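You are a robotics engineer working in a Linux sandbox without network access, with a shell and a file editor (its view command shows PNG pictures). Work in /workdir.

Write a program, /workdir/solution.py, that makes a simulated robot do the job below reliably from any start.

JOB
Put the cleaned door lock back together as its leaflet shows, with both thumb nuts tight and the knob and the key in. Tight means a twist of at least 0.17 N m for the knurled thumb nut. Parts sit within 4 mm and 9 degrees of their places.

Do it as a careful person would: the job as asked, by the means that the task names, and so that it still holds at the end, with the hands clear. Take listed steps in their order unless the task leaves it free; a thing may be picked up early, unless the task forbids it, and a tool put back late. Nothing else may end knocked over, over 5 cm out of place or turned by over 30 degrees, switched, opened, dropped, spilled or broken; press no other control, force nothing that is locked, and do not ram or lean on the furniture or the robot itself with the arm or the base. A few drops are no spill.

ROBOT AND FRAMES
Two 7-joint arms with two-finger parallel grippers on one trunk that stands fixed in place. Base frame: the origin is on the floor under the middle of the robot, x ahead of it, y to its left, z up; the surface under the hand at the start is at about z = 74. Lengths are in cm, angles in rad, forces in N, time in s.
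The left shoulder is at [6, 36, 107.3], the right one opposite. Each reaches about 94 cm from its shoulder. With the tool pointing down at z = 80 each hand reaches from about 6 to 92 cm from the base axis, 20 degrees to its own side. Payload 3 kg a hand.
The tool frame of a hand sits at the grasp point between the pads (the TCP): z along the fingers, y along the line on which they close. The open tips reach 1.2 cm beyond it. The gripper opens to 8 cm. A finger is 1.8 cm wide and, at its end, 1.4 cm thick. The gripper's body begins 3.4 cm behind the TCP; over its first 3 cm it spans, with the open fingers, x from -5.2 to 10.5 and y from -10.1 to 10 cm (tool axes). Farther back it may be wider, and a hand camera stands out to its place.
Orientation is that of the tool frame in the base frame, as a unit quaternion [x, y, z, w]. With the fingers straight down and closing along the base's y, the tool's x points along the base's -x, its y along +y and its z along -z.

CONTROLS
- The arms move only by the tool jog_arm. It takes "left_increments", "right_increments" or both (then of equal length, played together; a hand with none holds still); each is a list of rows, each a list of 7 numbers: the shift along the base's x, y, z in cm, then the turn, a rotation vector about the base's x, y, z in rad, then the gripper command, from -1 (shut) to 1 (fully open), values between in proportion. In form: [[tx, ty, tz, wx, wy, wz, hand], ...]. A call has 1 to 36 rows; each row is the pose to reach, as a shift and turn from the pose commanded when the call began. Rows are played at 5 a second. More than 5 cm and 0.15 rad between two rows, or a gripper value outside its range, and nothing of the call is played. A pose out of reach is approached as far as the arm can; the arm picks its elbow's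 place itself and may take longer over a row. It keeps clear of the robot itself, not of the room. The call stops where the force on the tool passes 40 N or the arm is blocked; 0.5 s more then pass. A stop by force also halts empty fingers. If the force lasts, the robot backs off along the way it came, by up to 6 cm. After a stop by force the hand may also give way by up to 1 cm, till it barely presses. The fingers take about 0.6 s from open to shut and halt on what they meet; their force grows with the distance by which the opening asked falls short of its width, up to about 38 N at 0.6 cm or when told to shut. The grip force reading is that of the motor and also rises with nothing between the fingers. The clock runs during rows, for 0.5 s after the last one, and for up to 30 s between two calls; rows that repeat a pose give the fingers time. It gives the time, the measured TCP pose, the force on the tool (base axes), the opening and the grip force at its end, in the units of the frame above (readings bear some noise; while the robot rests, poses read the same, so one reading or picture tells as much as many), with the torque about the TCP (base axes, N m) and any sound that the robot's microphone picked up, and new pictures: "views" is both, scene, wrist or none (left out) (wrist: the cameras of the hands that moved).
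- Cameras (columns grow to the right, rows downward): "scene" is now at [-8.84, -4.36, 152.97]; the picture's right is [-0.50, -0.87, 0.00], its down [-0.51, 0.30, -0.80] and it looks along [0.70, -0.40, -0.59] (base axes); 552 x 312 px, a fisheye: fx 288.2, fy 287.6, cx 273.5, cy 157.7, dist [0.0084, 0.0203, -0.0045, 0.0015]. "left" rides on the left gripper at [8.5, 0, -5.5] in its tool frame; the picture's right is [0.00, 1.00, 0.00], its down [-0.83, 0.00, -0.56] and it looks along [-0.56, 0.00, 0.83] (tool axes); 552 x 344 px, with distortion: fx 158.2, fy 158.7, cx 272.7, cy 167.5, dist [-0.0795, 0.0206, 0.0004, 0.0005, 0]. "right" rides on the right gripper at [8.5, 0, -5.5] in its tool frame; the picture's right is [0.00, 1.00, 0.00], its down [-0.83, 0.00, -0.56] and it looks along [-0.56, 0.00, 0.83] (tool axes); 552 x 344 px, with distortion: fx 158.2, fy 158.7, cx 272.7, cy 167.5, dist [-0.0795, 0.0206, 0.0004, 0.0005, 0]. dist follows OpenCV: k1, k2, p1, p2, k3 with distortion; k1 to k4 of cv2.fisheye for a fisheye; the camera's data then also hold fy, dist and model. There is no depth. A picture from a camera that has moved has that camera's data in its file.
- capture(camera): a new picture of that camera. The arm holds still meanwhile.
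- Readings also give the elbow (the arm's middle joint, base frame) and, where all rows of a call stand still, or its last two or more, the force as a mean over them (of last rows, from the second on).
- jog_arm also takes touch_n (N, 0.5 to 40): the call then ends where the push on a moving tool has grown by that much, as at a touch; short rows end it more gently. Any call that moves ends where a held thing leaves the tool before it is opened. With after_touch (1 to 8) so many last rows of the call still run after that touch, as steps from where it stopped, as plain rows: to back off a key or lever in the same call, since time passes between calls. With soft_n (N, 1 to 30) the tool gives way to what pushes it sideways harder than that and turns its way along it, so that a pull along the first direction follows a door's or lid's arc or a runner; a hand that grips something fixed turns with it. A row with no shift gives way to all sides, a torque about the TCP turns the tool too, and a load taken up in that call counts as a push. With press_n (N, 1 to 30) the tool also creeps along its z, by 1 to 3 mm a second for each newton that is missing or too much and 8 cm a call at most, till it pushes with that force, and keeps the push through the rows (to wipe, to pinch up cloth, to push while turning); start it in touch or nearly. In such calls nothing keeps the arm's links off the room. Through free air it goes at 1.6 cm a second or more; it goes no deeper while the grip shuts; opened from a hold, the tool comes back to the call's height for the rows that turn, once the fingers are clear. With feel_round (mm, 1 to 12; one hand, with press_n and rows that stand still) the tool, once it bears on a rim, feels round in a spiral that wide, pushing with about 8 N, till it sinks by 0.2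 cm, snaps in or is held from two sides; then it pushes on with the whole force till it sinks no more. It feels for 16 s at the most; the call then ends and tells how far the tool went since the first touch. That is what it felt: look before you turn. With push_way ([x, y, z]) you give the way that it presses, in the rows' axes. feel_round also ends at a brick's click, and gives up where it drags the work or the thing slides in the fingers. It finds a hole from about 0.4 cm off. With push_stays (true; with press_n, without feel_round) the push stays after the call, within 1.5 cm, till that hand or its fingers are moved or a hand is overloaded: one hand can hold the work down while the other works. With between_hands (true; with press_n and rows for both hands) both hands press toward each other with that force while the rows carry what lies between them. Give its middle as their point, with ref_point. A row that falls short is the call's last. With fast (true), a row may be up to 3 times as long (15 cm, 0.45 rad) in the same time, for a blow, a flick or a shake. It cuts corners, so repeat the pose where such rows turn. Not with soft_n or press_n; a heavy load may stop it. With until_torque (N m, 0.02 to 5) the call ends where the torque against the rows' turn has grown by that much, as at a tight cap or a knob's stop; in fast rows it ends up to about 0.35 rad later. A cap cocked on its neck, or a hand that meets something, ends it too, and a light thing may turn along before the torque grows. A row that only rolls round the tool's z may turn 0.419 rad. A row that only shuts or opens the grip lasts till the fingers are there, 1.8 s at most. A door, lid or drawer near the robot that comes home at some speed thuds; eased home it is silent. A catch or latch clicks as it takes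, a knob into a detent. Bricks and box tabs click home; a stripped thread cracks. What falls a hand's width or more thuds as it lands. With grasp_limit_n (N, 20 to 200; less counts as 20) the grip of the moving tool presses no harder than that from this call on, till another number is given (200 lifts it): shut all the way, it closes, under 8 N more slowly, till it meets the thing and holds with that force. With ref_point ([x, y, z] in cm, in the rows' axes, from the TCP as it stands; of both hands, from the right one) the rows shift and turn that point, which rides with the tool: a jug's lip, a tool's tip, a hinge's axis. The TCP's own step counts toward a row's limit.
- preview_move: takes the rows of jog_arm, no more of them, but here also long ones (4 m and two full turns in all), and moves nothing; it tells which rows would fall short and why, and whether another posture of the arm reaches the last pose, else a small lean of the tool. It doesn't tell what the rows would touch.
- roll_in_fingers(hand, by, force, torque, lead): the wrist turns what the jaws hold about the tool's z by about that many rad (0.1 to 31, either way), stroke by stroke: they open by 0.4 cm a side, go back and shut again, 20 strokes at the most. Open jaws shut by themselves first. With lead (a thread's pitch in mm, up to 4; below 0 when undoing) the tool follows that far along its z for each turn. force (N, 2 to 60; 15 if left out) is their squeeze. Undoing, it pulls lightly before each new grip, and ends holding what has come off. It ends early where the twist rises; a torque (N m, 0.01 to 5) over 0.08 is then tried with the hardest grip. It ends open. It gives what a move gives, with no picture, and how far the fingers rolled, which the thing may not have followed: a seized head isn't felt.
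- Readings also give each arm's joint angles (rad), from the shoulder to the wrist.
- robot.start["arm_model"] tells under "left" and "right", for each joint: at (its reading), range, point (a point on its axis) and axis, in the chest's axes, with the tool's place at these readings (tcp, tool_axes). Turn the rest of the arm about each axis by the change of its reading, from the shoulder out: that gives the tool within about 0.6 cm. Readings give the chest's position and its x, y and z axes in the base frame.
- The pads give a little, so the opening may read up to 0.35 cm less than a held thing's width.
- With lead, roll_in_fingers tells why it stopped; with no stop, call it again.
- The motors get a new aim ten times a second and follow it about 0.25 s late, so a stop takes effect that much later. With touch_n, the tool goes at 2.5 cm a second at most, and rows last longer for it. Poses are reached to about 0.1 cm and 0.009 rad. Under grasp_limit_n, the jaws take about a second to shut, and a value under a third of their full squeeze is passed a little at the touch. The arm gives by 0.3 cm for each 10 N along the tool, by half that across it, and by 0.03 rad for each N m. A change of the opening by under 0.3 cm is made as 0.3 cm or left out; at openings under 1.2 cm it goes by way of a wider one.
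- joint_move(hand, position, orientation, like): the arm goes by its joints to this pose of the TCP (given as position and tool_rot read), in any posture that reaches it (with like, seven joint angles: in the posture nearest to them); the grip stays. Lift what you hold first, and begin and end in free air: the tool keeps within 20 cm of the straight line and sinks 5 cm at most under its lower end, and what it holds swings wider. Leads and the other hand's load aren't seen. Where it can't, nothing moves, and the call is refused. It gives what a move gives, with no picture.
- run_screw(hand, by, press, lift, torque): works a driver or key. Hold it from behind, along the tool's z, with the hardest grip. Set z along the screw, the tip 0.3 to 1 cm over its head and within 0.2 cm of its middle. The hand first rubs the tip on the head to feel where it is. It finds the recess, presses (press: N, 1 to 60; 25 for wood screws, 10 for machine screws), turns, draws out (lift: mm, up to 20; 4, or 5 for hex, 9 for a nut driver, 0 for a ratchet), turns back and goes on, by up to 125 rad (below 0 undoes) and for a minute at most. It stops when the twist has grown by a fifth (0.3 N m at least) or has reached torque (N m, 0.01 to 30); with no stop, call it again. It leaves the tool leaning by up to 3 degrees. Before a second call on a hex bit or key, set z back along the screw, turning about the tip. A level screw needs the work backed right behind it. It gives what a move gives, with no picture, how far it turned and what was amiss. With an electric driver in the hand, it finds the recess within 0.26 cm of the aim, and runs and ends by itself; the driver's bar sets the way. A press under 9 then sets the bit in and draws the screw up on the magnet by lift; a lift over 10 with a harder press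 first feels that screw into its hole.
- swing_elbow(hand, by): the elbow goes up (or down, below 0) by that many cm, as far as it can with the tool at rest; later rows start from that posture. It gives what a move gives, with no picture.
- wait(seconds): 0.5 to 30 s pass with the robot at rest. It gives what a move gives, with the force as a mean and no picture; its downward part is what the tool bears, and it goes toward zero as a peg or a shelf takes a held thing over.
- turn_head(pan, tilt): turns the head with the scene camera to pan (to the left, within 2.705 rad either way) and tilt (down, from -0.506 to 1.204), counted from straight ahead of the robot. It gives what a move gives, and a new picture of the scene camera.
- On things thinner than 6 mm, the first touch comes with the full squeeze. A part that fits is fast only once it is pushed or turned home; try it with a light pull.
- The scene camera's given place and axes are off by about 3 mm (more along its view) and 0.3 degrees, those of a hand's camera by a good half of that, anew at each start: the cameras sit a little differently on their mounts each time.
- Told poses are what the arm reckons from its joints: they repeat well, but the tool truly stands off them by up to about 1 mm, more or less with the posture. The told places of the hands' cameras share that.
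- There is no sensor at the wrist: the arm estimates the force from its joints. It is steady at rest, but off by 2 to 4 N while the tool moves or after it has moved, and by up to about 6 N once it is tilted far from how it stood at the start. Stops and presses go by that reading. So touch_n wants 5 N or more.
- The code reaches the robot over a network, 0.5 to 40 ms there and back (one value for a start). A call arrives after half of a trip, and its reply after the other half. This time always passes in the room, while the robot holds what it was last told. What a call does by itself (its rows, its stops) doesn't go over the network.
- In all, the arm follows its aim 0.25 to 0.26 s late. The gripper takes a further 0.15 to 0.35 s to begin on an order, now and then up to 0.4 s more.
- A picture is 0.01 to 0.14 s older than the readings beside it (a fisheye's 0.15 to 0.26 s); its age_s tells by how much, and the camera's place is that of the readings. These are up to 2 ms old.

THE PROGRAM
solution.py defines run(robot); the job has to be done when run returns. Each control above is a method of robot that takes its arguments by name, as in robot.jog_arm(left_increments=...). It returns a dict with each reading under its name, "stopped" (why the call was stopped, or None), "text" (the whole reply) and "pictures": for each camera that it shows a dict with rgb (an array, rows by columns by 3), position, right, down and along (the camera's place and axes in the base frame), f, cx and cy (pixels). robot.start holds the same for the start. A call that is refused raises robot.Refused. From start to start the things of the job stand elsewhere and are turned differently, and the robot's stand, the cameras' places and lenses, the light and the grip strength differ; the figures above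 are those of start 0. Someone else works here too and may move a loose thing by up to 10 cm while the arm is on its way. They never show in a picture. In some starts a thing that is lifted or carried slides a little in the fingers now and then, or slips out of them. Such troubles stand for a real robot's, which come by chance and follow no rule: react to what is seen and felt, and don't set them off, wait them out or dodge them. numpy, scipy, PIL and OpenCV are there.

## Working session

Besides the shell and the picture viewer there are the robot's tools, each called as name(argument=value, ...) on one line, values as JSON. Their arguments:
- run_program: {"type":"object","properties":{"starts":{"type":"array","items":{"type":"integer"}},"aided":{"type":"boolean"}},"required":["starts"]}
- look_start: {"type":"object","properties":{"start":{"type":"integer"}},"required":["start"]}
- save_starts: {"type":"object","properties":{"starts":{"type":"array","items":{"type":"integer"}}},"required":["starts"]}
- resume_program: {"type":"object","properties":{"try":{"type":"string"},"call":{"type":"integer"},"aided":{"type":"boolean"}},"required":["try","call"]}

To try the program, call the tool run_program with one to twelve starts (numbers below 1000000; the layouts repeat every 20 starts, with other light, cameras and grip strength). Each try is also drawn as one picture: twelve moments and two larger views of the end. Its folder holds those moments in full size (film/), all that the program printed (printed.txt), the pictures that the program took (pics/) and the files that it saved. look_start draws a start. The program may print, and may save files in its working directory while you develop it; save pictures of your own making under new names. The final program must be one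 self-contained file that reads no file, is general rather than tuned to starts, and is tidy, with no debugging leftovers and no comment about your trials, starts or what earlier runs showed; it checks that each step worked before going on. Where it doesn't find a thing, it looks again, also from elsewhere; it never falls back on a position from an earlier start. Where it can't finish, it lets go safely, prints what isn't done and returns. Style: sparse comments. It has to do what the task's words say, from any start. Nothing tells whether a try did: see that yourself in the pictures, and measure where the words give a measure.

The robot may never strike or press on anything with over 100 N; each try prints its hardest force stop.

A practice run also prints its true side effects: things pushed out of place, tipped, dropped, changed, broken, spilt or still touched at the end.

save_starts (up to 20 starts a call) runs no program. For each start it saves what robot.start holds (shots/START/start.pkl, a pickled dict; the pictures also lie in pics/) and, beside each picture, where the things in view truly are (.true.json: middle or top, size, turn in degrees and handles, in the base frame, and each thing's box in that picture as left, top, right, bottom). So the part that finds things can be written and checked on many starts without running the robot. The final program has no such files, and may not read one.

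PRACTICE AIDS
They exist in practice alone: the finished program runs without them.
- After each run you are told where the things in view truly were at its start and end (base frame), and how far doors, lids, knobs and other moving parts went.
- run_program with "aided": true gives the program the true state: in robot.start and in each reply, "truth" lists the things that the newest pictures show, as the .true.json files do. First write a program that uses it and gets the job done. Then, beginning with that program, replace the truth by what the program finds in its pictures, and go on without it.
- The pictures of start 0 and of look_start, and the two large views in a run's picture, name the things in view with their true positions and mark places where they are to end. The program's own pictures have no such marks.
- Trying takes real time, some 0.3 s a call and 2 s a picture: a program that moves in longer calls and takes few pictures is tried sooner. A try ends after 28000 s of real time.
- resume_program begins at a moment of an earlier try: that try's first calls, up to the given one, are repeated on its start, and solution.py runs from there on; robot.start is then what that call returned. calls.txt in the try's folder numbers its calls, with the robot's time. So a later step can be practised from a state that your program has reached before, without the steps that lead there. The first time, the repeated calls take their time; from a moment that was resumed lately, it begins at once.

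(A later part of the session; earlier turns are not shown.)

```bash
cd /workdir && cat src/h_fitter.py
```

```text
# Doubts about a held part, in the tool's axes.
IN_FINGERS = np.array([0.03, 0.01, 0.003, 0.002, 0.004, 0.002])
ROUND_IN_FINGERS = {COVER: np.array([0.03, 0.01, 0.003, 0.004, 0.004, 0.015]),
                    KEY: np.array([0.03, 0.01, 0.003, 0.02, 0.005, 0.02]),
                    KNOB: np.array([0.03, 0.01, 0.003, 0.02, 0.02, 0.03])}
SLIDING = np.array([0.03, 0.01, 0.2, 0.003, 0.1, 0.003])
SPINNING = np.array([0.1, 0.1, 0.01, 1e-4, 1e-4, 0.1])
ALONG_TABLE = np.array([0.1, 0.1, 1e-5, 1e-5, 1e-5, 0.01])
FEELING = ((0, 0), (0.1, 0), (-0.1, 0), (0, 0.09), (0, -0.09), (0.2, 0), (-0.2, 0))
FEELING_FOR_NOTCH = ((0, 0), (0, 0.1), (0, -0.1), (0.15, 0), (-0.15, 0), (0, 0.2), (0, -0.2))
TIGHT, PITCH = 0.22, 1.0


class Fitter(Worker):
    """Picks the parts up and puts them in. gripped is the held part's pose in the tool frame, in_hand the same as last seen."""

    def __init__(self, robot):
        super().__init__(robot)
        self.planner = Planner(self.scene, self.right, self.left)
        self.gripped = None

    def grip(self, move):
        self.use(move.arm)
        arm, part, grip = move.arm, move.part, move.grip
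        self.travel(move.pose @ grip.tool @ frame(-2.2 * Z), move.opening)
        pose, support = fit(part.shape, move.pose, [arm.look()], ALONG_TABLE, others=self.scene.blockers(part))
        part.sure = False
        if support < 0.15 or part.apart(pose, move.pose) > 0.5:
            raise Trouble(f"the {part.name} isn't where it was")
        tool = pose @ grip.tool
        arm.settle(tool @ frame(-2.2 * Z), 0.08)
        bias = np.clip((arm.aim - arm.pose)[:3, 3], -0.15, 0.15) * [1, 1, 0]
        way = [shifted(tool @ frame(-back * Z), bias) for back in (1.8, 1.5, 1.2, 0.95, 0.75, 0.55, 0.4, 0.25, 0.12, 0)]
        arm.follow(way, touch_n=7)
        if np.abs((inv(tool) @ arm.pose)[:3, 3]).max() > 0.35:
            raise Trouble(f"the fingers didn't get down to the {part.name}")
        arm.set_opening(0)
        if not -0.45 < arm.width - grip.width < 0.3 or arm.width < 0.2:
            raise Trouble(f"the grip on the {part.name} failed")
        self.gripped = self.in_hand = frame((inv(arm.pose) @ tool)[:3, 3] * [1, 0, 1]) @ inv(grip.holding)

    def step(self, tool, step, force=7):
        """Goes straight to a pose or to a touch on the way, with the part still in the fingers; tells whether it touched."""
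        stop = self.arm.move(tool, step, touch_n=force)
        if self.arm.width < 0.2 or "left the tool" in (stop or ""):
            raise Trouble(f"the {self.held.name} slipped out")
        return bool(stop)

    def lift(self, part):
        self.held = part
        sunk = -self.scene.heights(part).gap(apply(part.pose, part.shape.skin), 0.3)
        if self.step(shifted(self.arm.aim, Z * max(1.6, sunk + 0.3)), 0.3, 15):
            raise Trouble(f"the {part.name} is caught")
        self.check_hold()

    def check_hold(self):
        """Finds the held part in a new picture, which it returns."""
        part, view = self.held, self.arm.look()
        tool = view.tool

        def seen(in_hand, play, reaches=(3, 2, 1.5, 1.5)):
            pose, support = fit(part.shape, tool @ in_hand, [view], play, tool[:3, :3], reaches=reaches)
            return inv(tool) @ pose, support

        play = ROUND_IN_FINGERS.get(part.shape, IN_FINGERS)
        self.in_hand, support = seen(self.gripped, play)
        slides = [frame(Z * down, turn(Y * rad(pitch))) for down, pitch in ((0, 0), (0.5, 0), (0, 10), (0, -10), (0, 22), (0, -22))]
        slid, better = max((seen(slide @ self.gripped, SLIDING, (6, 4, 3, 2, 1.5, 1.5)) for slide in slides), key=SCORE)
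        if better > max(support + 0.12, 0.35) and part.apart(slid, self.gripped) > 0.35:
            pivot = np.linalg.norm(twist_between(self.gripped, slid)[3:])
            self.gripped = self.in_hand = slid
            if pivot > rad(16) or part.shape is NUT:
                raise Trouble(f"the {part.name} has slid in the fingers")
        elif max(support, better) < 0.18:
            raise Trouble(f"the {part.name} is not in the fingers as it was taken")
        if part.shape is KNOB:
            self.square_up(view)
        return view

    def square_up(self, view):
        """Finds the heading of the held knob's spindle."""
        held = view.tool @ self.in_hand
        guesses = [held @ frame(axes=turn(Z * rad(by))) for by in (0, 22, -22, 45)]
        fits = [fit(SPINDLE, guess, [view], SPINNING, held[:3, :3], [(KNOB, guess)], (2, 1.5, 1.5)) for guess in guesses]
        pose, support = max(fits, key=SCORE)
        if support < fits[0][1] + 0.12:
            pose, support = fits[0]
        spin = rotvec(inv(held) @ pose)[2]
        if support > 0.55 and abs(spin) > rad(9):
            self.gripped, self.in_hand = (other @ frame(axes=turn(Z * spin)) for other in (self.gripped, self.in_hand))

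    def check_case(self, view):
        """Follows the case in a view past the held part."""
        scene, part = self.scene, self.held
        others = scene.things(part)[1:] + [(part.shape, view.tool @ self.in_hand)]
        lock, support = fit(CASE, scene.lock, [view], ALONG_TABLE / 5, others=others, reaches=(2.5, 1.5, 1.5))
        if support < 0.3 and part.shape is not COVER:
            lock, support = fit(CASE, scene.lock, [view], LEVEL, others=others, reaches=(8, 5, 3, 2, 1.5))
        if support > 0.25:
            scene.move_lock(lock)
        elif part.shape is not COVER:
            self.case_lost = True
            raise Trouble("the case isn't where it was")

    def target(self, part):
        """A part's place, suited to how its neighbours lie."""
        scene = self.scene
        place, latch, follower = scene.place(part), scene.named("latch"), scene.named("follower")
        if part.shape is SPRING:
            return place @ frame(X * (inv(scene.place(latch)) @ latch.pose)[0, 3] / 2)
        if part.shape is KNOB:
            return place @ frame(axes=turn(Z * twist_between(place, follower.nearest(follower.pose, place))[5] / 2))
        return place

    def insert(self, part, in_lock):
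        """Sets the held part in at its place in the lock or in its holder, feeling about if it meets an edge."""
        arm = self.arm
        depth = 0.35 + (part.entry - part.place[2, 3] if in_lock else HOLDERS.high[2] - part.stand[2, 3])
        seat, leeway = {NUT: (0.37, 0.85), COVER: (-0.2, 0.24), SPRING: (-0.12, 0.42)}.get(part.shape, (-0.12, 0.35))

        def tool_at(height, ahead=0, aside=0, yaw=0):
            place = self.target(part) if in_lock else part.stand
            tool = place @ frame(Z * height, turn(Z * yaw)) @ inv(self.in_hand)
            return shifted(tool, unit(np.cross(tool[:3, 1], -Z)) * ahead + tool[:3, 1] * aside)

        def aim():
            view = self.check_hold()
            if in_lock:
                self.check_case(view)

        self.travel(tool_at(max(depth + 0.7, 3.2)))
        aim()
        self.step(tool_at(depth), 0.3)
        feeling = FEELING_FOR_NOTCH if part.shape in (DEAD_BOLT, LATCH) else FEELING
        for offset, yaw in itertools.product(feeling, rad([0, 8, -8] if part.shape is KNOB and in_lock else [0])):
            aim()
            arm.settle(tool_at(depth, *offset, yaw))
            above = arm.aim
            self.step(shifted(above, Z * (tool_at(seat) - above)[2, 3]), 0.09, 9)
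            if (arm.pose - tool_at(leeway))[2, 3] < 0:
                return
            self.step(above, 0.4, 20)
        raise Trouble(f"the {part.name} doesn't go in")

    def set_down(self, goal):
        tool = goal @ inv(self.in_hand)
        self.travel(shifted(tool, 1.2 * Z))
        self.step(tool, 0.1, 6)

    def let_go(self, part, slack):
        arm = self.arm
        part.pose, self.held = arm.pose @ self.in_hand, None
        arm.set_opening(max(1.5, arm.width + 0.1 + 2 * slack))
        arm.move(arm.aim @ frame(-2.5 * Z), step=0.5, rest=0)

    def tighten(self):
        """Runs the nut between the fingers down its stud, and tells whether it then takes the twist that counts as tight."""
        arm, self.held = self.arm, None
        for _ in range(6):
            stop = arm.roll(by=30, torque=0.15, lead=PITCH)
            if stop and "torque" not in stop:
                return False
            if stop and self.prove():
                return True
        return False

    def prove(self):
        """Turns the nut on by small steps till the twist at rest has grown enough; tells whether it did."""
        arm = self.arm

        def twist_after(by):
            arm.move(arm.aim @ frame(axes=turn(Z * by)), rest=2)
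            return arm.torque[2]

        twist_after(-0.2)
        slack = twist_after(0.05)
        arm.set_opening(0)
        return arm.width > 1.9 and any(twist_after(0.012) - slack > TIGHT for _ in range(25))

    def verify(self, part):
        """Looks whether the part sits in its place, and how the others do."""
        scene = self.scene
        views = self.look_round(apply(scene.place(part), part.shape.centre), apply(scene.lock, CASE.corners), [])
        yaws = rad(np.arange(0, -41, -5) if part.shape is NUT else [0])
        self.case_lost = scene.track_lock(views, [twisted(scene.lock, np.r_[0, 0, 0, Z * yaw], part.centre) for yaw in yaws]) < 0.3
        for other in scene.parts:
            if other.fitted and (other.tall or not scene.named("cover").fitted):
                pose, support, seated = scene.seating(other, views)
                other.pose, other.fitted = pose if seated else other.pose, seated or not other.tall
        pose, support, seated = scene.seating(part, views)
        part.pose = pose if support > 0.25 else part.pose
        return seated

    def carry_out(self, move):
        part = move.part
        on_stud = part.shape is NUT and np.abs((move.pose - self.scene.place(part))[:3, 3] / [0.4, 0.4, 0.9]).max() < 1
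        self.grip(move)
        part.astray = move.goal is None
        if not on_stud:
            self.lift(part)
        if move.goal is None:
            if not on_stud:
                self.insert(part, True)
            fast = part.shape is not NUT or self.tighten()
            self.let_go(part, 0.22 + 0.6 * (part.entry > 2.3))
            part.fitted = self.verify(part) and fast
        elif move.goal is part.stand:
            self.insert(part, False)
            self.let_go(part, 0.8)
        else:
            self.set_down(move.goal)
            self.let_go(part, 0.5)

    def put_back(self, part):
        part.pose = self.arm.pose @ self.in_hand
        if part.tall and part.pose[2, 2] > 0.5:
            try:
                self.insert(part, False)
                return self.let_go(part, 0.8)
            except Trouble as trouble:
                print(trouble)
        if self.arm.width > 0.2:
            self.set_down(self.planner.putting_down(part, self.in_hand, self.arm))
            self.let_go(part, 0.6)

    def recover(self):
        """Lays down what the hand still holds, and gets the hand clear."""
        arm, part = self.arm, self.held
        for _ in range(2):
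            if self.held is not None:
                arm.set_opening(0)
            if self.held is not None and arm.width > 0.2:
                try:
                    self.put_back(part)
                except Trouble as trouble:
                    print(trouble)
        if self.held is not None:
            pose = arm.pose @ self.in_hand
            if arm.width > 0.2:
                arm.move(shifted(arm.aim, -Z * (pose[2, 3] + 2)), 0.3, touch_n=6)
            part.pose, part.astray, self.held = shifted(pose, -Z * pose[2, 3]), True, None
        if arm.aim[2, 3] < TALLEST or arm.opening == 0:
            arm.set_opening(max(arm.opening, arm.width + 0.6 * (arm.width > 0.2)))
            arm.move(arm.aim @ frame(-2.5 * Z), step=0.5)

    def advance(self, part):
        """Does the next thing that brings a part nearer to its place."""
        if not self.right.calibrated:
            self.begin()
        if self.case_lost:
            self.survey()
        for other in self.scene.loose:
            if not other.sure and (other.astray or other is part):
                self.find(other)
        move = self.planner.next_move(part)
        if not move.part.sure:
            return self.find(move.part)
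        try:
            self.carry_out(move)
        except Trouble:
            self.planner.distrust(move)
            raise

    def install(self, part):
        for _ in range(14):
            try:
                self.advance(part)
            except Trouble as trouble:
                print(trouble)
                part.sure = False
                self.recover()
            if part.fitted:
                return
        raise Trouble(f"giving up on the {part.name}")

    def withdraw(self):
        for _ in range(2):
            try:
                return self.park(self.arm)
            except Trouble as trouble:
                print(trouble)


def run(robot):
    fitter = Fitter(robot)
    scene = fitter.scene
    try:
        for _ in range(len(scene.parts) + 2):
            if scene.loose:
                fitter.install(scene.loose[0])
    except Trouble as trouble:
        print(trouble)
    fitter.withdraw()
    print(f"Not done: {', '.join(part.name for part in scene.loose)}." if scene.loose else "The lock is together.")
```

```bash
cd /workdir && cat src/b_shapes.py src/c_vision.py src/c_w_search.py
```

```text
# The lock's frame lies under the middle of the case, with the bolts' heads toward -x and the latch at +y.
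# The board's frame is the same while the case stands where it was found.
FLOOR, SEAT, LEDGE, RIM, STUD_TOP = 0.3, 0.4, 2.0, 2.3, 3.0
STUDS = ((-5.0, 0.7), (5.4, -2.4))
PIN, HUB, KEYHOLE = (0.7, -1.6), (2.2, 2.4), (-1.4, -3.8)
TABLE, HOME = -0.9, np.eye(4)
KNOB_HOLDER, KEY_HOLDER = (14.8, 3.2), (22.6, 3.2)
BRASS_REST, COPPER_REST, COVER_REST = (15, -6), (15, -12), (-18, 6.5)

CASE = Shape(
    Prism(0, FLOOR, box(-7.5, 7.5, -5, 5)),
    Prism(FLOOR, RIM, np.array([(-7.5, -3.0), (-7.5, -5), (7.5, -5), (7.5, 5), (-7.5, 5), (-7.5, 3.4), (-7.15, 3.4),
                                (-7.15, 4.65), (7.15, 4.65), (7.15, -4.65), (-7.15, -4.65), (-7.15, -3.0)])),
    Prism(FLOOR, RIM, box(-7.5, -7.15, -0.2, 1.4)),
    *[Prism(FLOOR, LEDGE, box(6.58, 7.15, 4.05, 4.65) * signs) for signs in itertools.product((1, -1), (1, -1))],
    *[Prism(FLOOR, LEDGE, disc(*stud, 0.47)) for stud in STUDS],
    *[Prism(LEDGE, STUD_TOP - 0.1, disc(*stud, 0.29)) for stud in STUDS],
    Prism(FLOOR, 1.75, disc(*PIN, 0.27)),
    Prism(FLOOR, 0.43, disc(*HUB, 1.1), disc(*HUB, 0.9)),
    Prism(FLOOR, 0.4, disc(*KEYHOLE, 0.6), disc(*KEYHOLE, 0.42)),
    *[Prism(FLOOR, 0.7, box(-4.6, -4.1, 2.4 + 0.48 * s, 2.4 + 0.82 * s)) for s in (1, -1)],
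    *[Prism(FLOOR, 0.55, box(4.9, 6.6, 2.4 + 0.63 * s, 2.4 + 0.92 * s)) for s in (1, -1)],
    spacing=0.12, cell=0.05)
DEAD_BOLT = Shape(
    Prism(0, 1.55, box(-5.5, -2.2, -1.28, 1.28)),
    Prism(0, 0.3, box(-2.2, 5.47, -1.1, 1.1), box(2.88, 4.72, -0.36, 0.36)),
    Prism(0.3, 1.23, disc(0.67, 0, 0.25)), spacing=0.1)
LEVER = Shape(Prism(
    0, 0.35, mirrored((-2.9, 1.0), (-2.82, 1.19), (-2.62, 1.28), (0.45, 1.28), (2.28, 0.83), (2.62, 0.62), (2.86, 0.2)),
    disc(1.98, 0, 0.33), mirrored((-2.1, 0.57), (-1.32, 0.57), (-1.32, 0.28), (-0.82, 0.28), (-0.82, 0.57), (-0.05, 0.57))))
LATCH = Shape(
    Prism(0, 1.55, np.array([(-6.4, -0.88), (-6.4, -0.35), (-5.33, 0.88), (-3.67, 0.88), (-3.67, -0.88)])),
    Prism(0, 1.07, box(-3.67, 1.77, -0.4, 0.4)),
    Prism(0, 0.82, box(1.77, 6.38, -2.02, 2.02), box(2.2, 5.83, -1.59, 1.59)), spacing=0.1)
FOLLOWER = Shape(
    Prism(0, 1.58, disc(0, 0, 0.82), box(-0.4, 0.4, -0.4, 0.4)),
    *[Prism(0.38, 1.0, box(-0.25, 0.25, 0.7 * s, 1.35 * s)) for s in (1, -1)], spacing=0.06)
SPRING = Shape(Prism(-1.5, 1.5, disc(0, 0.6, 0.58), axis=0), spacing=0.06)
COVER = Shape(
    Prism(0, 0.28, box(-7.04, 7.04, -4.53, 4.53), *[disc(*stud, 0.33) for stud in STUDS], disc(*HUB, 0.57),
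          disc(*KEYHOLE, 0.38), box(-2.68, -1.7, KEYHOLE[1] - 0.22, KEYHOLE[1] + 0.22)),
    Prism(0.28, 1.4, disc(*HUB, 1.39), disc(*HUB, 0.57)), spacing=0.12, cell=0.05)
NUT = Shape(Prism(0, 0.43, disc(0, 0, 0.72), disc(0, 0, 0.28)), Prism(0.43, 1.3, disc(0, 0, 1.19), disc(0, 0, 0.28)),
            spacing=0.06)
KEY = Shape(
    Prism(0, 4.6, disc(0, 0, 0.28)),
    Prism(-0.22, 0.22, disc(0, 5.6, 1.2), disc(0, 5.6, 0.72), axis=1),
    Prism(-0.12, 0.12, box(-1.2, -0.2, 0.3, 1.2), axis=1), spacing=0.06)
KNOB = Shape(
    Prism(0, 2.55, box(-0.35, 0.35, -0.35, 0.35)), Prism(2.55, 2.95, disc(0, 0, 1.03)),
    Prism(2.95, 3.8, disc(0, 0, 0.8)), Ball((0, 0, 5.0), (2.17, 2.17, 1.47)), spacing=0.06, painted=(2.5, np.inf))
SPINDLE = Shape(KNOB.solids[0], spacing=0.04)
HOLDERS = Shape(
    Prism(0, 3.0, box(-2.2, 2.2, -2.2, 2.2) + KNOB_HOLDER, disc(*KNOB_HOLDER, 0.6)),
    Prism(0, 2.0, box(-2.35, 2.35, -1.6, 1.6) + KEY_HOLDER),
    *[Prism(0, 0.95, box(x - 0.4, x + 0.4, -3.5, 3.5) + COVER_REST) for x in (-4, 4)],
    *[Prism(0, 0.95, box(x - 0.38, x + 0.38, -0.9, 0.9) + rest) for x in (-1.35, 1.3) for rest in (BRASS_REST, COPPER_REST)],
    spacing=0.12, cell=0.08)
BOARD = Shape(Prism(TABLE, 0, box(-26.5, 26.5, -19.5, 13.5)), spacing=0.16, cell=0.15)


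def ramp(value, low, high):
    return np.clip((value - low) / (high - low), 0, 1)


class View:
    """A picture from a hand's camera, with the state of that hand."""

    def __init__(self, picture, arm):
        self.arm, self.told_tool, self.hand = arm, arm.told, hand_boxes(arm.width)
        self.rgb, self.lens = picture["rgb"], picture["dist"]
        self.focal, self.middle = np.array([picture["f"], picture["fy"]]), np.array([picture["cx"], picture["cy"]])
        axes = Rotation.from_matrix(np.c_[picture["right"], picture["down"], picture["along"]]).as_matrix()
        self.told = frame(picture["position"], axes)

    @property
    def pose(self):
        return inv(self.arm.origin) @ self.told @ self.arm.mount

    @property
    def tool(self):
        return inv(self.arm.origin) @ self.told_tool

    @property
    def eye(self):
        return self.pose[:3, 3]

    def project(self, points):
        local = apply(inv(self.pose), points)
        x, y = (np.clip(local[..., i] / np.maximum(local[..., 2], 1e-3), -3, 3) for i in (0, 1))
        k1, k2, p1, p2, k3 = self.lens
        square = x * x + y * y
        scale = 1 + square * (k1 + square * (k2 + square * k3))
        return self.middle + self.focal * np.stack([x * scale + 2 * p1 * x * y + p2 * (square + 2 * x * x),
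                                                    y * scale + 2 * p2 * x * y + p1 * (square + 2 * y * y)], -1)

    def frames(self, pixels):
        return np.all((pixels > 3) & (pixels < [self.rgb.shape[1] - 4, 0.8 * self.rgb.shape[0]]), -1)

    def behind_fingers(self, points):
        start = apply(inv(self.tool), points)[:, None]
        rays = apply(inv(self.tool), self.eye) - start + 1e-9
        a, b = (self.hand[:6, 0] - 0.05 - start) / rays, (self.hand[:6, 1] + 0.05 - start) / rays
        return np.any(np.maximum(np.minimum(a, b).max(2), 0) < np.maximum(a, b).min(2), 1)

    def sees(self, points, things):
        seen = self.frames(self.project(points)) & ~self.behind_fingers(points)
        for shape, pose in things:
            seen[seen] = ~shape.hides(apply(inv(pose), points[seen]), apply(inv(pose), self.eye))
        return seen

    @cached_property
    def features(self):
        red, green, blue = np.sqrt(cv2.GaussianBlur(self.rgb.astype(np.float32), (0, 0), 0.5) / 255 + 0.02).T
        return np.ascontiguousarray(np.array([(red + green + blue) / 3, 1.5 * (red - green), 1.5 * (green - blue)]).T)

    @cached_property
    def unblocked(self):
        mask = np.ones(self.rgb.shape[:2], np.float32)
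        for low, high in self.hand[:6]:
            corners = self.project(apply(self.tool, list(itertools.product(*zip(low - 0.15, high + 0.15)))))
            cv2.fillConvexPoly(mask, cv2.convexHull(np.int32(corners)), 0)
        mask[int(0.8 * len(mask)):] = mask[:2] = mask[:, :2] = mask[:, -2:] = 0
        return mask

    @cached_property
    def colours(self):
        """How much each pixel looks like each material, judged against the wood."""
        red, green, blue = np.log(cv2.GaussianBlur(self.rgb.astype(np.float32), (0, 0), 0.7) + 8).transpose(2, 0, 1)
        tones, wood = np.dstack([red - green, green - blue, green]), np.array([0.15, 0.3, 4.9])
        for width in (0.14, 0.08):
            alike = np.all(np.abs(tones - wood) < [0.7 * width, width, 1.2], 2) & (self.unblocked > 0)
            wood = np.median(tones[alike], 0) if alike.sum() > 500 else wood
        warm, yellow, light = (tones - np.float32(wood)).transpose(2, 0, 1)
        grey, blued = ramp(0.54 * warm - 0.84 * yellow, 0.05, 0.12), ramp(-yellow, 0.36, 0.46)
        brass = np.minimum(ramp(yellow, 0.12, 0.28), ramp(yellow - 2 * warm, -0.05, 0.15))
        copper, grey = ramp(warm - 0.4 * yellow, 0.14, 0.24), grey * (1 - blued)
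        return dict(brass=brass, copper=copper, blue=blued,
                    steel=grey * ramp(light, -1.0, -0.6), black=grey * ramp(-light, 0.2, 0.6),
                    table=ramp(yellow / 3 - warm, 0.09, 0.13) * ramp(warm, -0.38, -0.32) * ramp(-yellow, 0, 0.05),
                    wood=ramp(yellow, -0.13, -0.08) * ramp(warm, -0.1, -0.06) * (1 - brass) * (1 - copper))

    def showing(self, material, shape=None):
        """For each pixel, the material it shows and how much it counts. Things far wider than a given shape hardly do."""
        shown, counted = self.colours[material] * self.unblocked, self.unblocked
        if shape is not None:
            reach = (np.median(shape.high - shape.low) / 2 + 0.7) * self.focal[0] / max(self.eye[2] - shape.high[2], 5)
            covered = (self.colours["wood"] + self.colours["table"]) * self.unblocked < 0.5
            inner = cv2.distanceTransform(np.uint8(covered), cv2.DIST_L2, 3) > reach
            small = cv2.distanceTransform(np.uint8(~inner), cv2.DIST_L2, 3) > 1.25 * reach + 2
            shown, counted = shown * small, counted * np.float32(np.where(small | ~covered, 1, 0.3))
        return np.dstack([shown, counted])

    def outline(self, shape, pose, others):
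        """The points of a shape's edges that this view should show, and the normals to them in the picture."""
        points, tangents = shape.edges(apply(inv(pose), self.eye))
        placed = apply(pose, points)
        along = self.project(apply(pose, points + 0.01 * tangents)) - self.project(placed)
        seen = self.sees(placed, others) & (np.linalg.norm(along, axis=1) > 0.02)
        return points[seen], unit(along[seen])[:, ::-1] * [-1, 1]

    def nearest_edges(self, pixels, normals, reach):
        """How far along each normal the picture has an edge, and how strong it is, from 0 to 1."""
        steps = np.arange(-reach - 1, reach + 1.01, 0.5)
        spots = pixels[:, None] + steps[:, None] * normals[:, None]
        profile = sum(sample(self.features, spots + side * normals[:, None, ::-1] * [-1, 1], cv2.INTER_CUBIC)
                      for side in (-1, 0, 1)) / 3
        slope = np.linalg.norm(profile[:, 2:] - profile[:, :-2], axis=2)
        before, at, after, steps = slope[:, :-2], slope[:, 1:-1], slope[:, 2:], steps[2:-2]
        merit = ((at >= before) & (at >= after)) * np.minimum(at, 0.08) ** 0.7 * np.exp(-1.4 * (steps / reach) ** 2)
        best = np.arange(len(pixels)), merit.argmax(1)
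        offset = steps[best[1]] + 0.25 * (before - after)[best] / np.minimum((before - 2 * at + after)[best], -1e-6)
        found = merit[best] > 0
        return offset * found, np.clip((at[best] - 0.008) / 0.04, 0, 1) * found


def sample(image, pixels, interpolation=cv2.INTER_LINEAR):
    flat = pixels.reshape(-1, 2).astype(np.float32)
    rows = np.resize(flat, (len(flat) // 1000 + 1, 1000, 2))
    values = cv2.remap(image, rows, None, interpolation, borderMode=cv2.BORDER_REPLICATE)
    return values.reshape(-1, *image.shape[2:])[:len(flat)].reshape(pixels.shape[:-1] + image.shape[2:])


FREE = np.array([3, 3, 3, 1, 1, 1.0])
UPRIGHT = np.array([3, 3, 3, 1e-5, 1e-5, 1])
LEVEL = np.array([3, 3, 1e-5, 1e-5, 1e-5, 1])
MOUNT_PLAY = np.array([0.2, 0.2, 0.2, 0.004, 0.004, 0.004])


def fit(shape, pose, views, play=FREE, axes=np.eye(3), others=(), reaches=(4, 3, 2, 1.5, 1.5), calibrate=None):
    """Moves a shape till its edges lie on those in the views; returns its pose and the share of edges that do.

    play is the doubt in the pose, as shifts along and turns about axes. calibrate is an arm whose camera is fitted too.
    """
    basis = np.kron(np.eye(2), axes)
    doubt = np.r_[play, MOUNT_PLAY] if calibrate else play
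    gone, support = np.zeros(len(doubt)), 0.0
    for reach in reaches:
        matches = []
        for view in views:
            points, normals = view.outline(shape, pose, others)
            if len(points):
                pixels = view.project(apply(pose, points))
                offsets, strength = view.nearest_edges(pixels, normals, reach)
                matches.append((view, points, normals, pixels + offsets[:, None] * normals, strength))
        if not matches:
            return pose, 0.0
        for _ in range(3):
            centre, rows, errors = apply(pose, shape.centre), [], []
            for view, points, normals, targets, _ in matches:
                placed = apply(pose, points)
                pixels = view.project(placed)
                slope = np.sum((view.project(placed + 0.01 * np.eye(3)[:, None]) - pixels) * normals, 2).T / 0.01
                row = np.c_[slope, np.cross(placed - centre, slope)] @ basis
                if calibrate:
                    own = np.c_[slope, np.cross(placed - view.eye, slope)] @ np.kron(np.eye(2), view.pose[:3, :3])
                    row = np.c_[row, -own]
                rows.append(row * doubt)
                errors.append(np.sum((targets - pixels) * normals, 1))
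            rows, errors = np.vstack(rows), np.concatenate(errors)
            strength = np.concatenate([match[4] for match in matches])
            weighted = rows.T * strength ** 2 / (1 + (4 * errors / reach) ** 2)
            step = np.linalg.solve(weighted @ rows + np.eye(len(doubt)), weighted @ errors - gone)
            gone += step
            pose = twisted(pose, basis @ (step * doubt)[:6], centre)
            if calibrate:
                calibrate.mount = calibrate.mount @ twisted(np.eye(4), (step * doubt)[6:], np.zeros(3))
        support = float(np.mean(strength * np.exp(-(errors / 0.7) ** 2)))
    return pose, support


def calibrate(arm, views, lock, others):
    """Finds how a hand's camera sits on its mount, and where the arm takes the lock to be, from views of the case."""
    results = []
    for shift in np.vstack([np.zeros(3), 0.35 * np.eye(3), -0.35 * np.eye(3)]):
        arm.mount = frame(shift)
        results.append((*fit(CASE, lock, views, LEVEL, others=others, reaches=(6, 4, 3, 2), calibrate=arm), arm.mount))
    seen, _, arm.mount = max(results, key=SCORE)
    seen, support = fit(CASE, seen, views, LEVEL, others=others, reaches=(2, 1.5, 1.5), calibrate=arm)
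    stripes = np.array([(0.88, y, z) for y in (-5.47, -4.97, 4.97, 5.47) for z in np.linspace(-0.4, 0.8, 8)])
    for _ in range(3):
        errors = []
        for view in views:
            offsets, strength = view.nearest_edges(view.project(apply(view.tool, stripes)), np.tile(X[:2], (32, 1)), 2.5)
            errors.append(np.where(strength > 0.3, offsets, np.nan).reshape(4, -1))
        aside = np.nanmean(np.nanmedian(np.hstack(errors), 1)) * np.linalg.norm(CAMERA) / views[0].focal[0]
        arm.mount = arm.mount @ frame(-X * aside)
    seen, _ = fit(CASE, seen, views, LEVEL, others=others, reaches=(1.5, 1.5))
    arm.origin = arm.origin @ seen @ inv(lock)
    return support


def find_case(view, span=45, cell=0.25):
    """The pose of the case in a view from above, and how sure that is: a dark rim with light around it."""
    line = np.arange(-span, span, cell)
    grid = np.stack(np.meshgrid(line, line, [RIM / 2], indexing="ij"), -1)[:, :, 0]
    dark = sample(view.showing("black")[..., 0], view.project(grid))
    near = np.stack(np.meshgrid(*[np.arange(-11, 11.1, cell)] * 2, indexing="ij"), -1)
    guesses = []
    for yaw in np.arange(0, np.pi, rad(6)):
        out = (np.abs(near @ turn(Z * yaw)[:2, :2]) - CASE.high[:2]).max(2)
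        rim, around = (out < 0) & (out > -0.8), (out > 0.8) & (out < 2)
        response = cv2.filter2D(dark, -1, rim / rim.sum() - around / around.sum())
        for at in np.argwhere((response > 0.3) & (response == ndimage.maximum_filter(response, 25))):
            guesses.append((response[tuple(at)], grid[tuple(at)] * [1, 1, 0], yaw))
    guesses = sorted(guesses, key=lambda guess: -guess[0])[:8]
    return max((fit(CASE, frame(spot, turn(Z * (yaw + flip))), [view], LEVEL, reaches=(5, 4, 3, 2, 1.5))
                for _, spot, yaw in guesses for flip in (0, np.pi)), key=SCORE, default=(HOME, 0))


class Hull:
    """How much each cell of a block of space shows one material in all the views."""

    def __init__(self, views, material, low, high, cell, shape=None):
        self.low, self.cell = low, cell
        self.grid = np.stack(np.meshgrid(*[np.arange(a, b, cell) for a, b in zip(low, high)], indexing="ij"), -1)
        steepness = np.array([unit(view.eye - self.grid[:, :, :1] * [1, 1, 0])[..., 2:] ** 3 for view in views])
        shown, counted = sum(weight * sample(view.showing(material, shape), view.project(self.grid))
                             for view, weight in zip(views, steepness / steepness.max(0))).transpose(3, 0, 1, 2)
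        self.values = (shown / np.maximum(counted, min(len(views), 1.5))) ** 2

    def at(self, points):
        return ndimage.map_coordinates(self.values, np.moveaxis((points - self.low) / self.cell, -1, 0), order=1)

    def match(self, shape, axes, centres):
        """For many poses at once: the material on the shape's upper side, less that just beside it."""
        points, normals, beside = shape.probes
        up = axes[:, 2] @ normals.T
        inside, outside = (self.at(centres[:, None] + (points + gap * normals) @ axes.transpose(0, 2, 1))
                           for gap in (-0.1, 0.55))
        return (np.average(inside, 1, shape.paints(points + shape.centre) * (np.maximum(up, 0) + 0.1))
                - 0.8 * np.average(outside, 1, beside * (1 - up ** 2) + 1e-6))

    def search(self, shape, ground, allowed, count, lifts):
        """Likely poses of the shape, the best first. ground gives the height under points; the shape may lie lifts over it."""
        rng = np.random.default_rng(0)
        top = self.values.max(2)
        odds = (top * (1.05 - ndimage.uniform_filter(top, round(7 / self.cell))) ** 2 * allowed(self.grid[:, :, 0])).ravel()
        spots = self.grid[:, :, 0].reshape(-1, 3)[rng.choice(len(odds), count, p=(odds + 1e-9) / (odds + 1e-9).sum())]
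        spots[:, 2] = rng.choice(lifts, count)
        odd = rng.random(count) < 0.5
        turns = Rotation.from_rotvec(Z * rng.uniform(0, 2 * np.pi, (count, 1)))
        turns = turns * Rotation.from_rotvec(odd[:, None] * rng.normal(size=(count, 3)) * rng.choice([0.4, 1.5], (count, 1)))

        def rate(turns, spots):
            axes, centres = turns.as_matrix(), spots * [1, 1, 0]
            placed = centres[:, None] + shape.probes[0] @ axes.transpose(0, 2, 1)
            centres[:, 2] = (ground(placed) - placed[..., 2]).max(1) + spots[:, 2]
            return self.match(shape, axes, centres) - 0.06 * spots[:, 2] - 0.06 * odd - ~allowed(centres), centres

        merit, centres = rate(turns, spots)
        for size in np.geomspace(1, 0.12, 30):
            spin = size * rng.normal(size=(count, 3)) * np.where(odd[:, None], 1, Z) * min(0.6, 1.6 / shape.radius)
            new_turns = Rotation.from_rotvec(spin) * turns
            new_spots = spots + size * rng.normal(size=(count, 3)) * (0.4 + 0.15 * shape.radius) * [1, 1, 0.4]
            new_spots[:, 2] = np.clip(new_spots[:, 2], 0, max(lifts) + 1)
            new_merit, new_centres = rate(new_turns, new_spots)
            better = new_merit > merit
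            turns[better], spots[better] = new_turns[better], new_spots[better]
            merit[better], centres[better] = new_merit[better], new_centres[better]
        order = np.argsort(-merit)
        return [frame(centre - axes @ shape.centre, axes) for centre, axes in zip(centres[order], turns.as_matrix()[order])]
```

```bash
cd /workdir && cat src/e_parts.py src/f_scene.py
```

```text
def spins(axis, count, about=(0, 0, 0)):
    return [twisted(HOME, np.r_[0, 0, 0, axis * 2 * np.pi * i / count], np.array(about)) for i in range(count)]


def grips_at(points, closings, approaches, widths, depths, costs, aside=0.0, askew=np.eye(3)):
    """Ways to hold a part: the tool's pose in the part's frame as it comes and as it holds, the width and a cost.

    depths tell how far the points lie beyond the TCP; askew is a turn of the tool that shutting the jaws takes out.
    """
    grips = np.recarray(len(closings), [("tool", float, (4, 4)), ("holding", float, (4, 4)), ("width", float), ("cost", float)])
    axes = np.stack([np.cross(closings, approaches), closings, approaches], -1)
    offsets = np.outer(aside, X) - np.outer(depths, Z)
    for poses, turned in ((grips.holding, axes), (grips.tool, axes @ askew)):
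        poses[:] = HOME
        poses[:, :3, :3], poses[:, :3, 3] = turned, points + (turned @ offsets[..., None])[..., 0]
    grips.width, grips.cost = widths, costs
    return grips


def from_above(point, closing, width, depth, pitches=(0,), turns=2, cost=0.0):
    closings = np.repeat([spin[:3, :3] @ closing for spin in spins(Z, turns)], len(pitches), 0)
    pitches = np.tile(rad(pitches), turns)
    approaches = Rotation.from_rotvec(closings * pitches[:, None]).apply(-Z)
    return grips_at(point, closings, approaches, width, depth, cost + 4 * np.abs(pitches))


def pinches(points, closings, width, cost=0.0):
    return [(np.array(point, float), closing, width, cost) for point in points for closing in closings]


def around(axis, start):
    return [turn(axis * rad(by)) @ start for by in range(0, 180, 10)]


class Part:
    """A loose part. place is where it belongs and entry the height of its underside when it starts to go in.

    grips are fit for putting it in, and holds are lines through it at whose ends it may be pinched to move it about.
    alike are the turns that leave it the same, stand is a pose that the board offers it, and least is the merit
    that a sighting of it must have.
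    """

    def __init__(self, name, shape, material, place, entry, grips, holds=(), alike=(HOME,), stand=None, least=0.68):
        self.name, self.shape, self.material, self.place, self.entry = name, shape, material, frame(place), entry
        self.grips, self.holds, self.alike = np.hstack(grips).view(np.recarray), holds, alike
        self.stand = None if stand is None else frame(stand)
        self.tall, self.least = bool(shape.high[2] > 3), least
        self.pose, self.merit, self.not_at = None, 0.0, []
        self.sure = self.astray = self.fitted = False

    def carrying(self, rng, count=40000):
        """Many grips from above on the part as it lies, some shallow, off the middle or askew."""
        points, closings, widths, costs = (np.array(column) for column in zip(*self.holds))
        up = self.pose[2, :3]
        odds = np.maximum(0.8 - np.abs(closings @ up), 1e-6) ** 2
        chosen = rng.choice(len(odds), count, p=odds / odds.sum())
        closings = closings[chosen] * rng.choice([-1, 1], (count, 1))
        pitches = rng.uniform(-1, 1, (count, 1)) * rng.choice([0.2, 0.95], (count, 1))
        approaches = Rotation.from_rotvec(closings * pitches).apply(unit(closings * (closings @ up)[:, None] - up + 1e-9))
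        depths = rng.uniform(0.3, 1.05, count)
        aside, roll, yaw = (rng.uniform(-1, 1, (count, 3)) * (rng.random((count, 3)) < 0.5) * [0.6, 0.4, 0.25]).T
        costs = (costs[chosen] + 2 * np.maximum(0, depths - 0.6) + 6 * np.maximum(0, depths - 0.9)
                 + 2 * np.abs(aside) + 4 * np.abs(roll) + 5 * np.abs(yaw))
        askew = Rotation.from_rotvec(np.outer(roll, X) + np.outer(yaw, Z)).as_matrix()
        return grips_at(points[chosen], closings, approaches, widths[chosen], depths, costs, aside, askew)

    def allows(self, grip, opening):
        """Whether the hand keeps clear of the part, both open and, but for the pads, shut."""
        for tool, width in ((grip.tool, opening - 0.25), (grip.holding, grip.width + 0.24)):
            points, boxes = apply(inv(tool), self.shape.skin)[:, None], hand_boxes(width)
            if np.any(np.all((points > boxes[:, 0]) & (points < boxes[:, 1]), 2)):
                return False
        return True

    @property
    def centre(self):
        return apply(self.pose, self.shape.centre)

    def on_stand(self, pose):
        return (self.stand is not None and np.linalg.norm((pose - self.stand)[:3, 3]) < 0.6
                and self.nearest(pose, self.stand)[:3, :3].trace() > 2.9)

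    def righted(self, pose):
        return max((pose @ turned for turned in self.alike), key=lambda other: round(other[2, 2], 3))

    def nearest(self, pose, to):
        """Of the poses that look like this one, that which is least turned from another."""
        return max((pose @ turned for turned in self.alike), key=lambda other: np.sum(other[:3, :3] * to[:3, :3]))

    def apart(self, a, b):
        probes = self.shape.probes[0][:16] + self.shape.centre
        return np.linalg.norm(apply(self.nearest(a, b), probes) - apply(b, probes), axis=1).max()


def lock_parts():
    """The parts, in the leaflet's order."""
    slants = (0, 12, -12, 24, -24, 36, -36, 48, -48, 60, -60)
    lever = dict(grips=[from_above(point, closing, width, depth, cost=cost + extra)
                        for point, closing, width, cost in (((-1.2, 0, 0.17), Y, 2.56, 0), ((0, 0, 0.17), X, 5.76, 1))
                        for depth, extra in ((0.95, 0), (1.1, 0.7))],
                 holds=pinches([(-2, 0, 0.22), (-1.2, 0, 0.22), (-0.2, 0, 0.22), (-1.2, 0, 0.13)], [Y], 2.56)
                 + pinches([(0, 0, 0.22), (0, 0, 0.13)], [X], 5.76, 0.5),
                 alike=spins(X, 2, LEVER.centre))
    # The cover hangs level only if the jaws shut along the line from its boss to its middle.
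    balanced = [(np.array([*HUB, 0.9]), turn(Z * rad(by)) @ unit(np.array([*HUB, 0])), 2.78, abs(by) / 10)
                for by in (0, 10, -10, 20, -20)]
    nut = dict(grips=[from_above((0, 0, 0.87), Y, 2.38, 0.6, turns=24)], alike=spins(Z, 24),
               holds=pinches([(0, 0, 0.75), (0, 0, 1.0)], around(Z, X), 2.38)
               + pinches([(0, 0, 0.65), *[(*(0.5 * way[:2] * s), 0.65) for way in (X, Y) for s in (1, -1)]], [Z], 1.3, 1))
    return [
        Part("dead bolt", DEAD_BOLT, "blue", (-3.67, -1.6, SEAT), RIM, [from_above((-4.95, 0, 0.85), Y, 2.56, 0.6)],
             pinches([(x, 0, z) for x in (-4.8, -3.8, -2.8) for z in (0.5, 1.1)], [Y], 2.56)
             + pinches([(-1, 0, 0.2), (0.3, 0, 0.2)], [Y], 2.2, 1)
             + pinches([(-3.85, y, 1.15) for y in (-0.7, 0, 0.7)], [X], 3.3, 1)
             + pinches([(-3.4, y, 0.77) for y in (-0.7, 0, 0.7)], [Z], 1.55, 1)),
        Part("brass lever", LEVER, "brass", (-1.28, -1.6, 0.8), 1.75, stand=(*BRASS_REST, 1), **lever),
        Part("copper lever", LEVER, "copper", (-1.28, -1.6, 1.17), 1.75, stand=(*COPPER_REST, 1), **lever),
        Part("latch", LATCH, "brass", (-2.54, 2.4, SEAT), RIM, [from_above((0.1, 0, 0.7), Y, 0.8, 0.85)],
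             pinches([(x, 0, z) for x in (-2, -0.7, 0.5) for z in (0.35, 0.7)], [Y], 0.8)
             + pinches([(-4.2, 0, 0.5), (-4.2, 0, 1.1)], [Y], 1.76, 1.5) + pinches([(2.3, 0, 0.45)], [Y], 4.04, 1)
             + pinches([(4.07, y, z) for y in (-1.6, 1.6) for z in (0.3, 0.55)], [X], 4.61, 1)
             + pinches([(-0.8, 0, 0.53)], [Z], 1.07, 1)),
        Part("follower", FOLLOWER, "brass", (*HUB, SEAT), 1.25, [from_above((0, 0, 1.32), Y, 1.64, 0.93, turns=24)],
             pinches([(0, 0, 0.25), (0, 0, 0.8), (0, 0, 1.32)], around(Z, X), 1.64)
             + 4 * pinches([(0, 0, 0.7)], [Y], 2.7, 0.5)
             + 2 * pinches([(x, y, 0.79) for x in (-0.35, 0.35) for y in (-0.35, 0.35)], [Z], 1.58, 0.5), spins(Z, 2)),
        Part("spring", SPRING, "steel", (5.5, 2.4, SEAT), 1.25, [from_above((0, 0, 0.6), Y, 1.16, 0.9)],
             pinches([(x, 0, 0.6) for x in (-0.8, 0, 0.8)], around(X, Y), 1.16) + 5 * pinches([(0, 0, 0.6)], [X], 3.0, 1.5),
             [a @ b for a in spins(X, 72, SPRING.centre) for b in spins(Z, 2)], least=0.5),
        Part("cover", COVER, "black", (0, 0, 2.08), STUD_TOP,
             [from_above(point, closing, width, 0.66, cost=cost) for point, closing, width, cost in balanced], balanced, stand=(*COVER_REST, 1)),
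        Part("first nut", NUT, "steel", (*STUDS[0], 2.36), STUD_TOP, **nut),
        Part("second nut", NUT, "steel", (*STUDS[1], 2.36), STUD_TOP, **nut),
        Part("key", KEY, "steel", (*KEYHOLE, SEAT), 2.35,
             [from_above((0, 0, 5.6), Y, 0.44, 0.35, slants), from_above((0, 0, 5.6), X, 2.4, 0.7, slants, cost=2)],
             3 * pinches([(0, 0, 5.6)], [X], 2.4) + 3 * pinches([(0, 0, 5.6)], [Y], 0.44)
             + pinches([(0, 0, 3.4), (0, 0, 2.3)], around(Z, X)[::3], 0.56, 1),
             stand=(*KEY_HOLDER, 0), least=0.5),
        Part("knob", KNOB, "brass", (*HUB, 0.85), 3.4, [from_above((0, 0, 4.95), Y, 4.4, 0.34, slants, turns=24)],
             pinches([(0, 0, 4.95)], around(Z, X), 4.4), spins(Z, 4), (*KNOB_HOLDER, 0.3), least=0.6)]


class Heights:
    """How high things stand over each spot of the table."""

    CELL, LOW, SIZE = 0.1, np.array([-52, -36]), (1040, 760)

    def __init__(self, values=None):
        self.values = np.full(self.SIZE, TABLE, np.float32) if values is None else values
        self.widened = {}

    @classmethod
    def cells(cls, points):
        cells = np.rint((points[..., :2] - cls.LOW) / cls.CELL).astype(int)
        return tuple(np.clip(cells[..., i], 0, cls.SIZE[i] - 1) for i in (0, 1))

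    def adding(self, things):
        values = self.values.copy()
        for shape, pose in things:
            points = apply(pose, shape.shell)
            np.maximum.at(values, self.cells(points), np.float32(points[:, 2]))
        return Heights(values)

    def at(self, points, margin=0.0):
        if margin not in self.widened:
            size = 2 * round(margin / self.CELL) + 1
            self.widened[margin] = cv2.dilate(self.values, cv2.getStructuringElement(cv2.MORPH_ELLIPSE, (size, size)))
        return self.widened[margin][self.cells(points)]

    def gap(self, points, margin=0.0):
        return (points[:, 2] - self.at(points, margin)).min()

    def gaps(self, piece, tools, openings, margin):
        points = hand_points()[piece]
        spread, wide, clear = (0, 0.25 + 2 * margin, 0.15 + margin) if piece == "body" else (0.5, margin, 0.05)
        local = points + spread * np.reshape(openings, (-1, 1, 1)) * np.sign(points) * Y
        placed = local @ tools[:, :3, :3].transpose(0, 2, 1) + tools[:, None, :3, 3]
        return (placed[..., 2] - self.at(placed, wide)).min(1) - clear

    def room(self, tool, opening, margin, fingers=True):
        """How far the hand could come down before it is too near to something."""
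        return min(self.gaps(piece, tool[None], opening, margin)[0] for piece in (hand_points() if fingers else ["body"]))

    def fits(self, tools, openings, margin):
        """At which of many poses the hand has room."""
        free = np.ones(len(tools), bool)
        for piece in hand_points():
            free[free] = self.gaps(piece, tools[free], openings[free], margin) > 0
        return free


class Scene:
    """What lies where, in the board's frame. lock is the pose of the case, which stands loose."""

    def __init__(self):
        self.parts, self.lock = lock_parts(), HOME
        self.bare = Heights()
        corners = Heights.cells(np.array([BOARD.low, BOARD.high]))
        self.bare.values[tuple(slice(low, high + 1) for low, high in corners)] = 0
        self.mark_surroundings(np.zeros(Heights.SIZE, bool))

    @property
    def loose(self):
        return [part for part in self.parts if not part.fitted]

    def named(self, name):
        return next(part for part in self.parts if part.name == name)

    def place(self, part):
        return self.lock @ part.place

    def things(self, *but):
        return [(CASE, self.lock)] + [(p.shape, p.pose) for p in self.parts if p.pose is not None and p not in but]

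    def blockers(self, *but):
        return self.things(*but) + [(HOLDERS, HOME), (BOARD, HOME)]

    def heights(self, *but, hopeful=False):
        return (self.low_sided if hopeful else self.fixed).adding(self.things(*but))

    def move_lock(self, lock):
        for part in self.parts:
            if part.fitted:
                part.pose = lock @ inv(self.lock) @ part.pose
        self.lock = lock

    def mark_surroundings(self, around):
        """Things behind the board count as leaning back like the leaflet; those beside it as high or, in hope, as low."""
        depth = cv2.distanceTransform(np.uint8(around), cv2.DIST_L2, 3) * Heights.CELL
        x, y = np.meshgrid(*[low + Heights.CELL * np.arange(size) for low, size in zip(Heights.LOW, Heights.SIZE)],
                           indexing="ij")
        behind = (y > BOARD.high[1]) & (np.abs(x) < BOARD.high[0] + 1)
        self.around = around
        self.fixed, self.low_sided = (
            Heights(np.float32(np.where(around, np.where(behind, TABLE + 2.1 * depth, beside), self.bare.values)))
            .adding([(HOLDERS, HOME)]) for beside in (7.5, 2.0))

    def map_surroundings(self, views, cell=0.4):
        """Marks where large things cover the table beside and behind the board."""
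        high = Heights.LOW + Heights.CELL * np.array(Heights.SIZE)
        hull = Hull(views, "table", np.r_[Heights.LOW, TABLE], np.r_[high, TABLE + 0.1], cell)
        x, y = hull.grid[:, :, 0, 0], hull.grid[:, :, 0, 1]
        covered = (hull.values[..., 0] < 0.03) & (y > BOARD.low[1] - 1)
        covered &= (np.abs(x) > BOARD.high[0] + 0.8) | (y > BOARD.high[1] + 0.8)
        covered = ndimage.binary_closing(np.pad(covered, 12, "edge"), np.ones((4, 4)))
        covered = ndimage.binary_opening(covered, np.ones((12, 12)))[12:-12, 12:-12]
        self.mark_surroundings(cv2.resize(np.uint8(covered), Heights.SIZE[::-1], interpolation=cv2.INTER_NEAREST) > 0)

    def hull(self, part, views, low, high, cell, astray=False):
        """Where the part's material shows, known things aside. A part astray may lie in or on other things."""
        top = 4.0 + 3.4 * part.tall + 1.5 * astray
        hull = Hull(views, part.material, np.r_[low, TABLE], np.r_[high, top], cell, None if astray else part.shape)
        if astray:
            known = Heights().adding(self.things(part, *[p for p in self.parts if p.material != part.material])[1:])
            hull.values[hull.grid[..., 2] < known.at(hull.grid, 0.2)] = 0
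        else:
            hull.values[Heights().adding(self.things(part)).at(hull.grid, 0.5) > TABLE + 0.01] = 0
        return hull

    def locate(self, part, views, hull, allowed, blockers, guesses=(), count=300, astray=False):
        """The pose that explains the views best, and how well."""
        shape, rng, effort = part.shape, np.random.default_rng(0), 3 if astray else 1

        def refined(pose, play=FREE):
            centre = apply(pose, shape.centre)
            seeing = [view for view in views if sample(view.unblocked, view.project(centre[None]))[0] > 0.5]
            seeing = sorted(seeing, key=lambda view: np.linalg.norm(view.eye - centre))[:6 if astray else 4]
            near = [(other, at) for other, at in blockers
                    if np.linalg.norm(apply(at, other.centre) - centre) < other.radius + shape.radius + 6]
            pose, support = fit(shape, pose, seeing, play, others=near, reaches=(5, 3.5, 2.5, 1.5, 1.5))
            pose, centre = part.righted(pose), apply(pose, shape.centre)
            sunk = max(0, -self.bare.gap(apply(pose, shape.skin)) - 0.15)
            colour = hull.match(shape, pose[None, :3, :3], centre[None])[0]
            return pose, support + 0.5 * colour + 0.15 * part.on_stand(pose) - sunk - ~allowed(centre)

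        guesses = [pose for pose in (*guesses, part.stand) if pose is not None and allowed(apply(pose, shape.centre))]
        for pose in hull.search(shape, self.bare.at, allowed, count * effort, (0, 0.4, 1, 2.3) if astray else (0, 0, 1)):
            if len(guesses) < 9 * effort and all(part.apart(pose, other) > 0.6 for other in guesses):
                guesses.append(pose)
        best = max(map(refined, guesses), key=SCORE)
        for _ in range(6 * effort):
            twist = rng.normal(size=6) * np.repeat([0.25, min(0.3, 0.4 / shape.radius)], 3)
            best = max(best, refined(twisted(best[0], twist, apply(best[0], shape.centre))), key=SCORE)
        if angle(best[0][:3, 2], Z) < rad(14):
            level = twisted(best[0], np.r_[0, 0, 0, rotvec(aligning(best[0][:3, 2], Z))], apply(best[0], shape.centre))
            level = refined(level, UPRIGHT)
            ground = part.stand[2, 3] if part.on_stand(level[0]) else self.bare.at(apply(level[0], shape.skin)).max()
            if abs(level[0][2, 3] - ground) < 0.25:
                level = refined(shifted(level[0], Z * (ground - level[0][2, 3])), LEVEL)[0], level[1]
            best = level if level[1] > best[1] - 0.05 else best
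        return best

    def survey(self, views, parts, sought=None):
        """Finds the parts anew in views of the whole board: large ones first, and of the small ones that sought."""
        for part in parts:
            part.pose, part.sure = None, False
        for part in sorted(parts, key=lambda p: (p.stand is None, -max(p.shape.radius, 2), p is not sought, -p.least)):
            def allowed(points):
                free = ~self.around[Heights.cells(points)] & (self.bare.at(points, 9.0) > TABLE / 2)
                for spot in part.not_at:
                    free &= np.linalg.norm(points[..., :2] - spot[:2], axis=-1) > 1.5
                return free

            hull = self.hull(part, views, BOARD.low[:2] - 11, BOARD.high[:2] + 11, 0.3)
            part.pose, part.merit = self.locate(part, views, hull, allowed, self.blockers(part), count=800)

    def inspect(self, part, views, astray=False):
        """The pose of a part near where it is thought to be, and how well that explains the views."""
        spot, reach = part.centre[:2], 7 if astray else 3

        def allowed(points):
            return np.linalg.norm(points[..., :2] - spot, axis=-1) < reach

        span = part.shape.radius + reach
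        evidence = views, self.hull(part, views, spot - span, spot + span, 0.2, astray), allowed, self.blockers(part)
        pose, merit = self.locate(part, *evidence, [part.pose], astray=astray)
        if part.shape is SPRING and not astray and self.locate(self.named("first nut"), *evidence)[1] > merit:
            return pose, 0.0
        return pose, merit

    def gone(self, part, views):
        """Whether the views should show the part where it is thought to be, and don't."""
        points = part.shape.probes[0] + part.shape.centre
        points, shares = apply(part.pose, points[part.shape.paints(points)]), []
        for view in views:
            seen = view.sees(points, self.blockers())
            if seen.sum() >= 15 and np.linalg.norm(view.eye - part.centre) < 28:
                shares.append(sample(view.colours[part.material], view.project(points[seen])).mean())
        return bool(shares) and max(shares) < 0.12

    def track_lock(self, views, guesses):
        """Follows the case to the best fit from the guesses, if that is good; tells how good."""
        def refined(guess):
            others = [(p.shape, guess @ inv(self.lock) @ p.pose if p.fitted else p.pose) for p in self.parts if p.pose is not None]
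            return fit(CASE, guess, views, LEVEL, others=others, reaches=(5, 3, 2, 1.5))

        best = max(map(refined, guesses), key=SCORE)
        lock, support = max([best] + [refined(best[0] @ frame(0.35 * way)) for way in (X, -X, Y, -Y)], key=SCORE)
        if support > 0.3:
            self.move_lock(lock)
        return support

    def seating(self, part, views):
        """How a part lies at its place, how sure that is, and whether it sits there as it should."""
        place, others = self.place(part), self.blockers(part)
        level = fit(part.shape, place, views, LEVEL, others=others)
        free = max((fit(part.shape, guess, views, others=others) for guess in (part.pose, level[0])), key=SCORE)
        pose, support = level if level[1] > min(0.45, free[1] - 0.05) else free
        off = apply(pose, part.shape.centre) - apply(place, part.shape.centre)
        turned = np.linalg.norm(twist_between(place, part.nearest(pose, place))[3:])
        near = np.hypot(*off[:2]) < 0.24 and abs(off[2]) < 0.3 and turned < rad(7) + 0.05 * (part.shape.radius < 2)
        return pose, support, support > 0.25 and near
```

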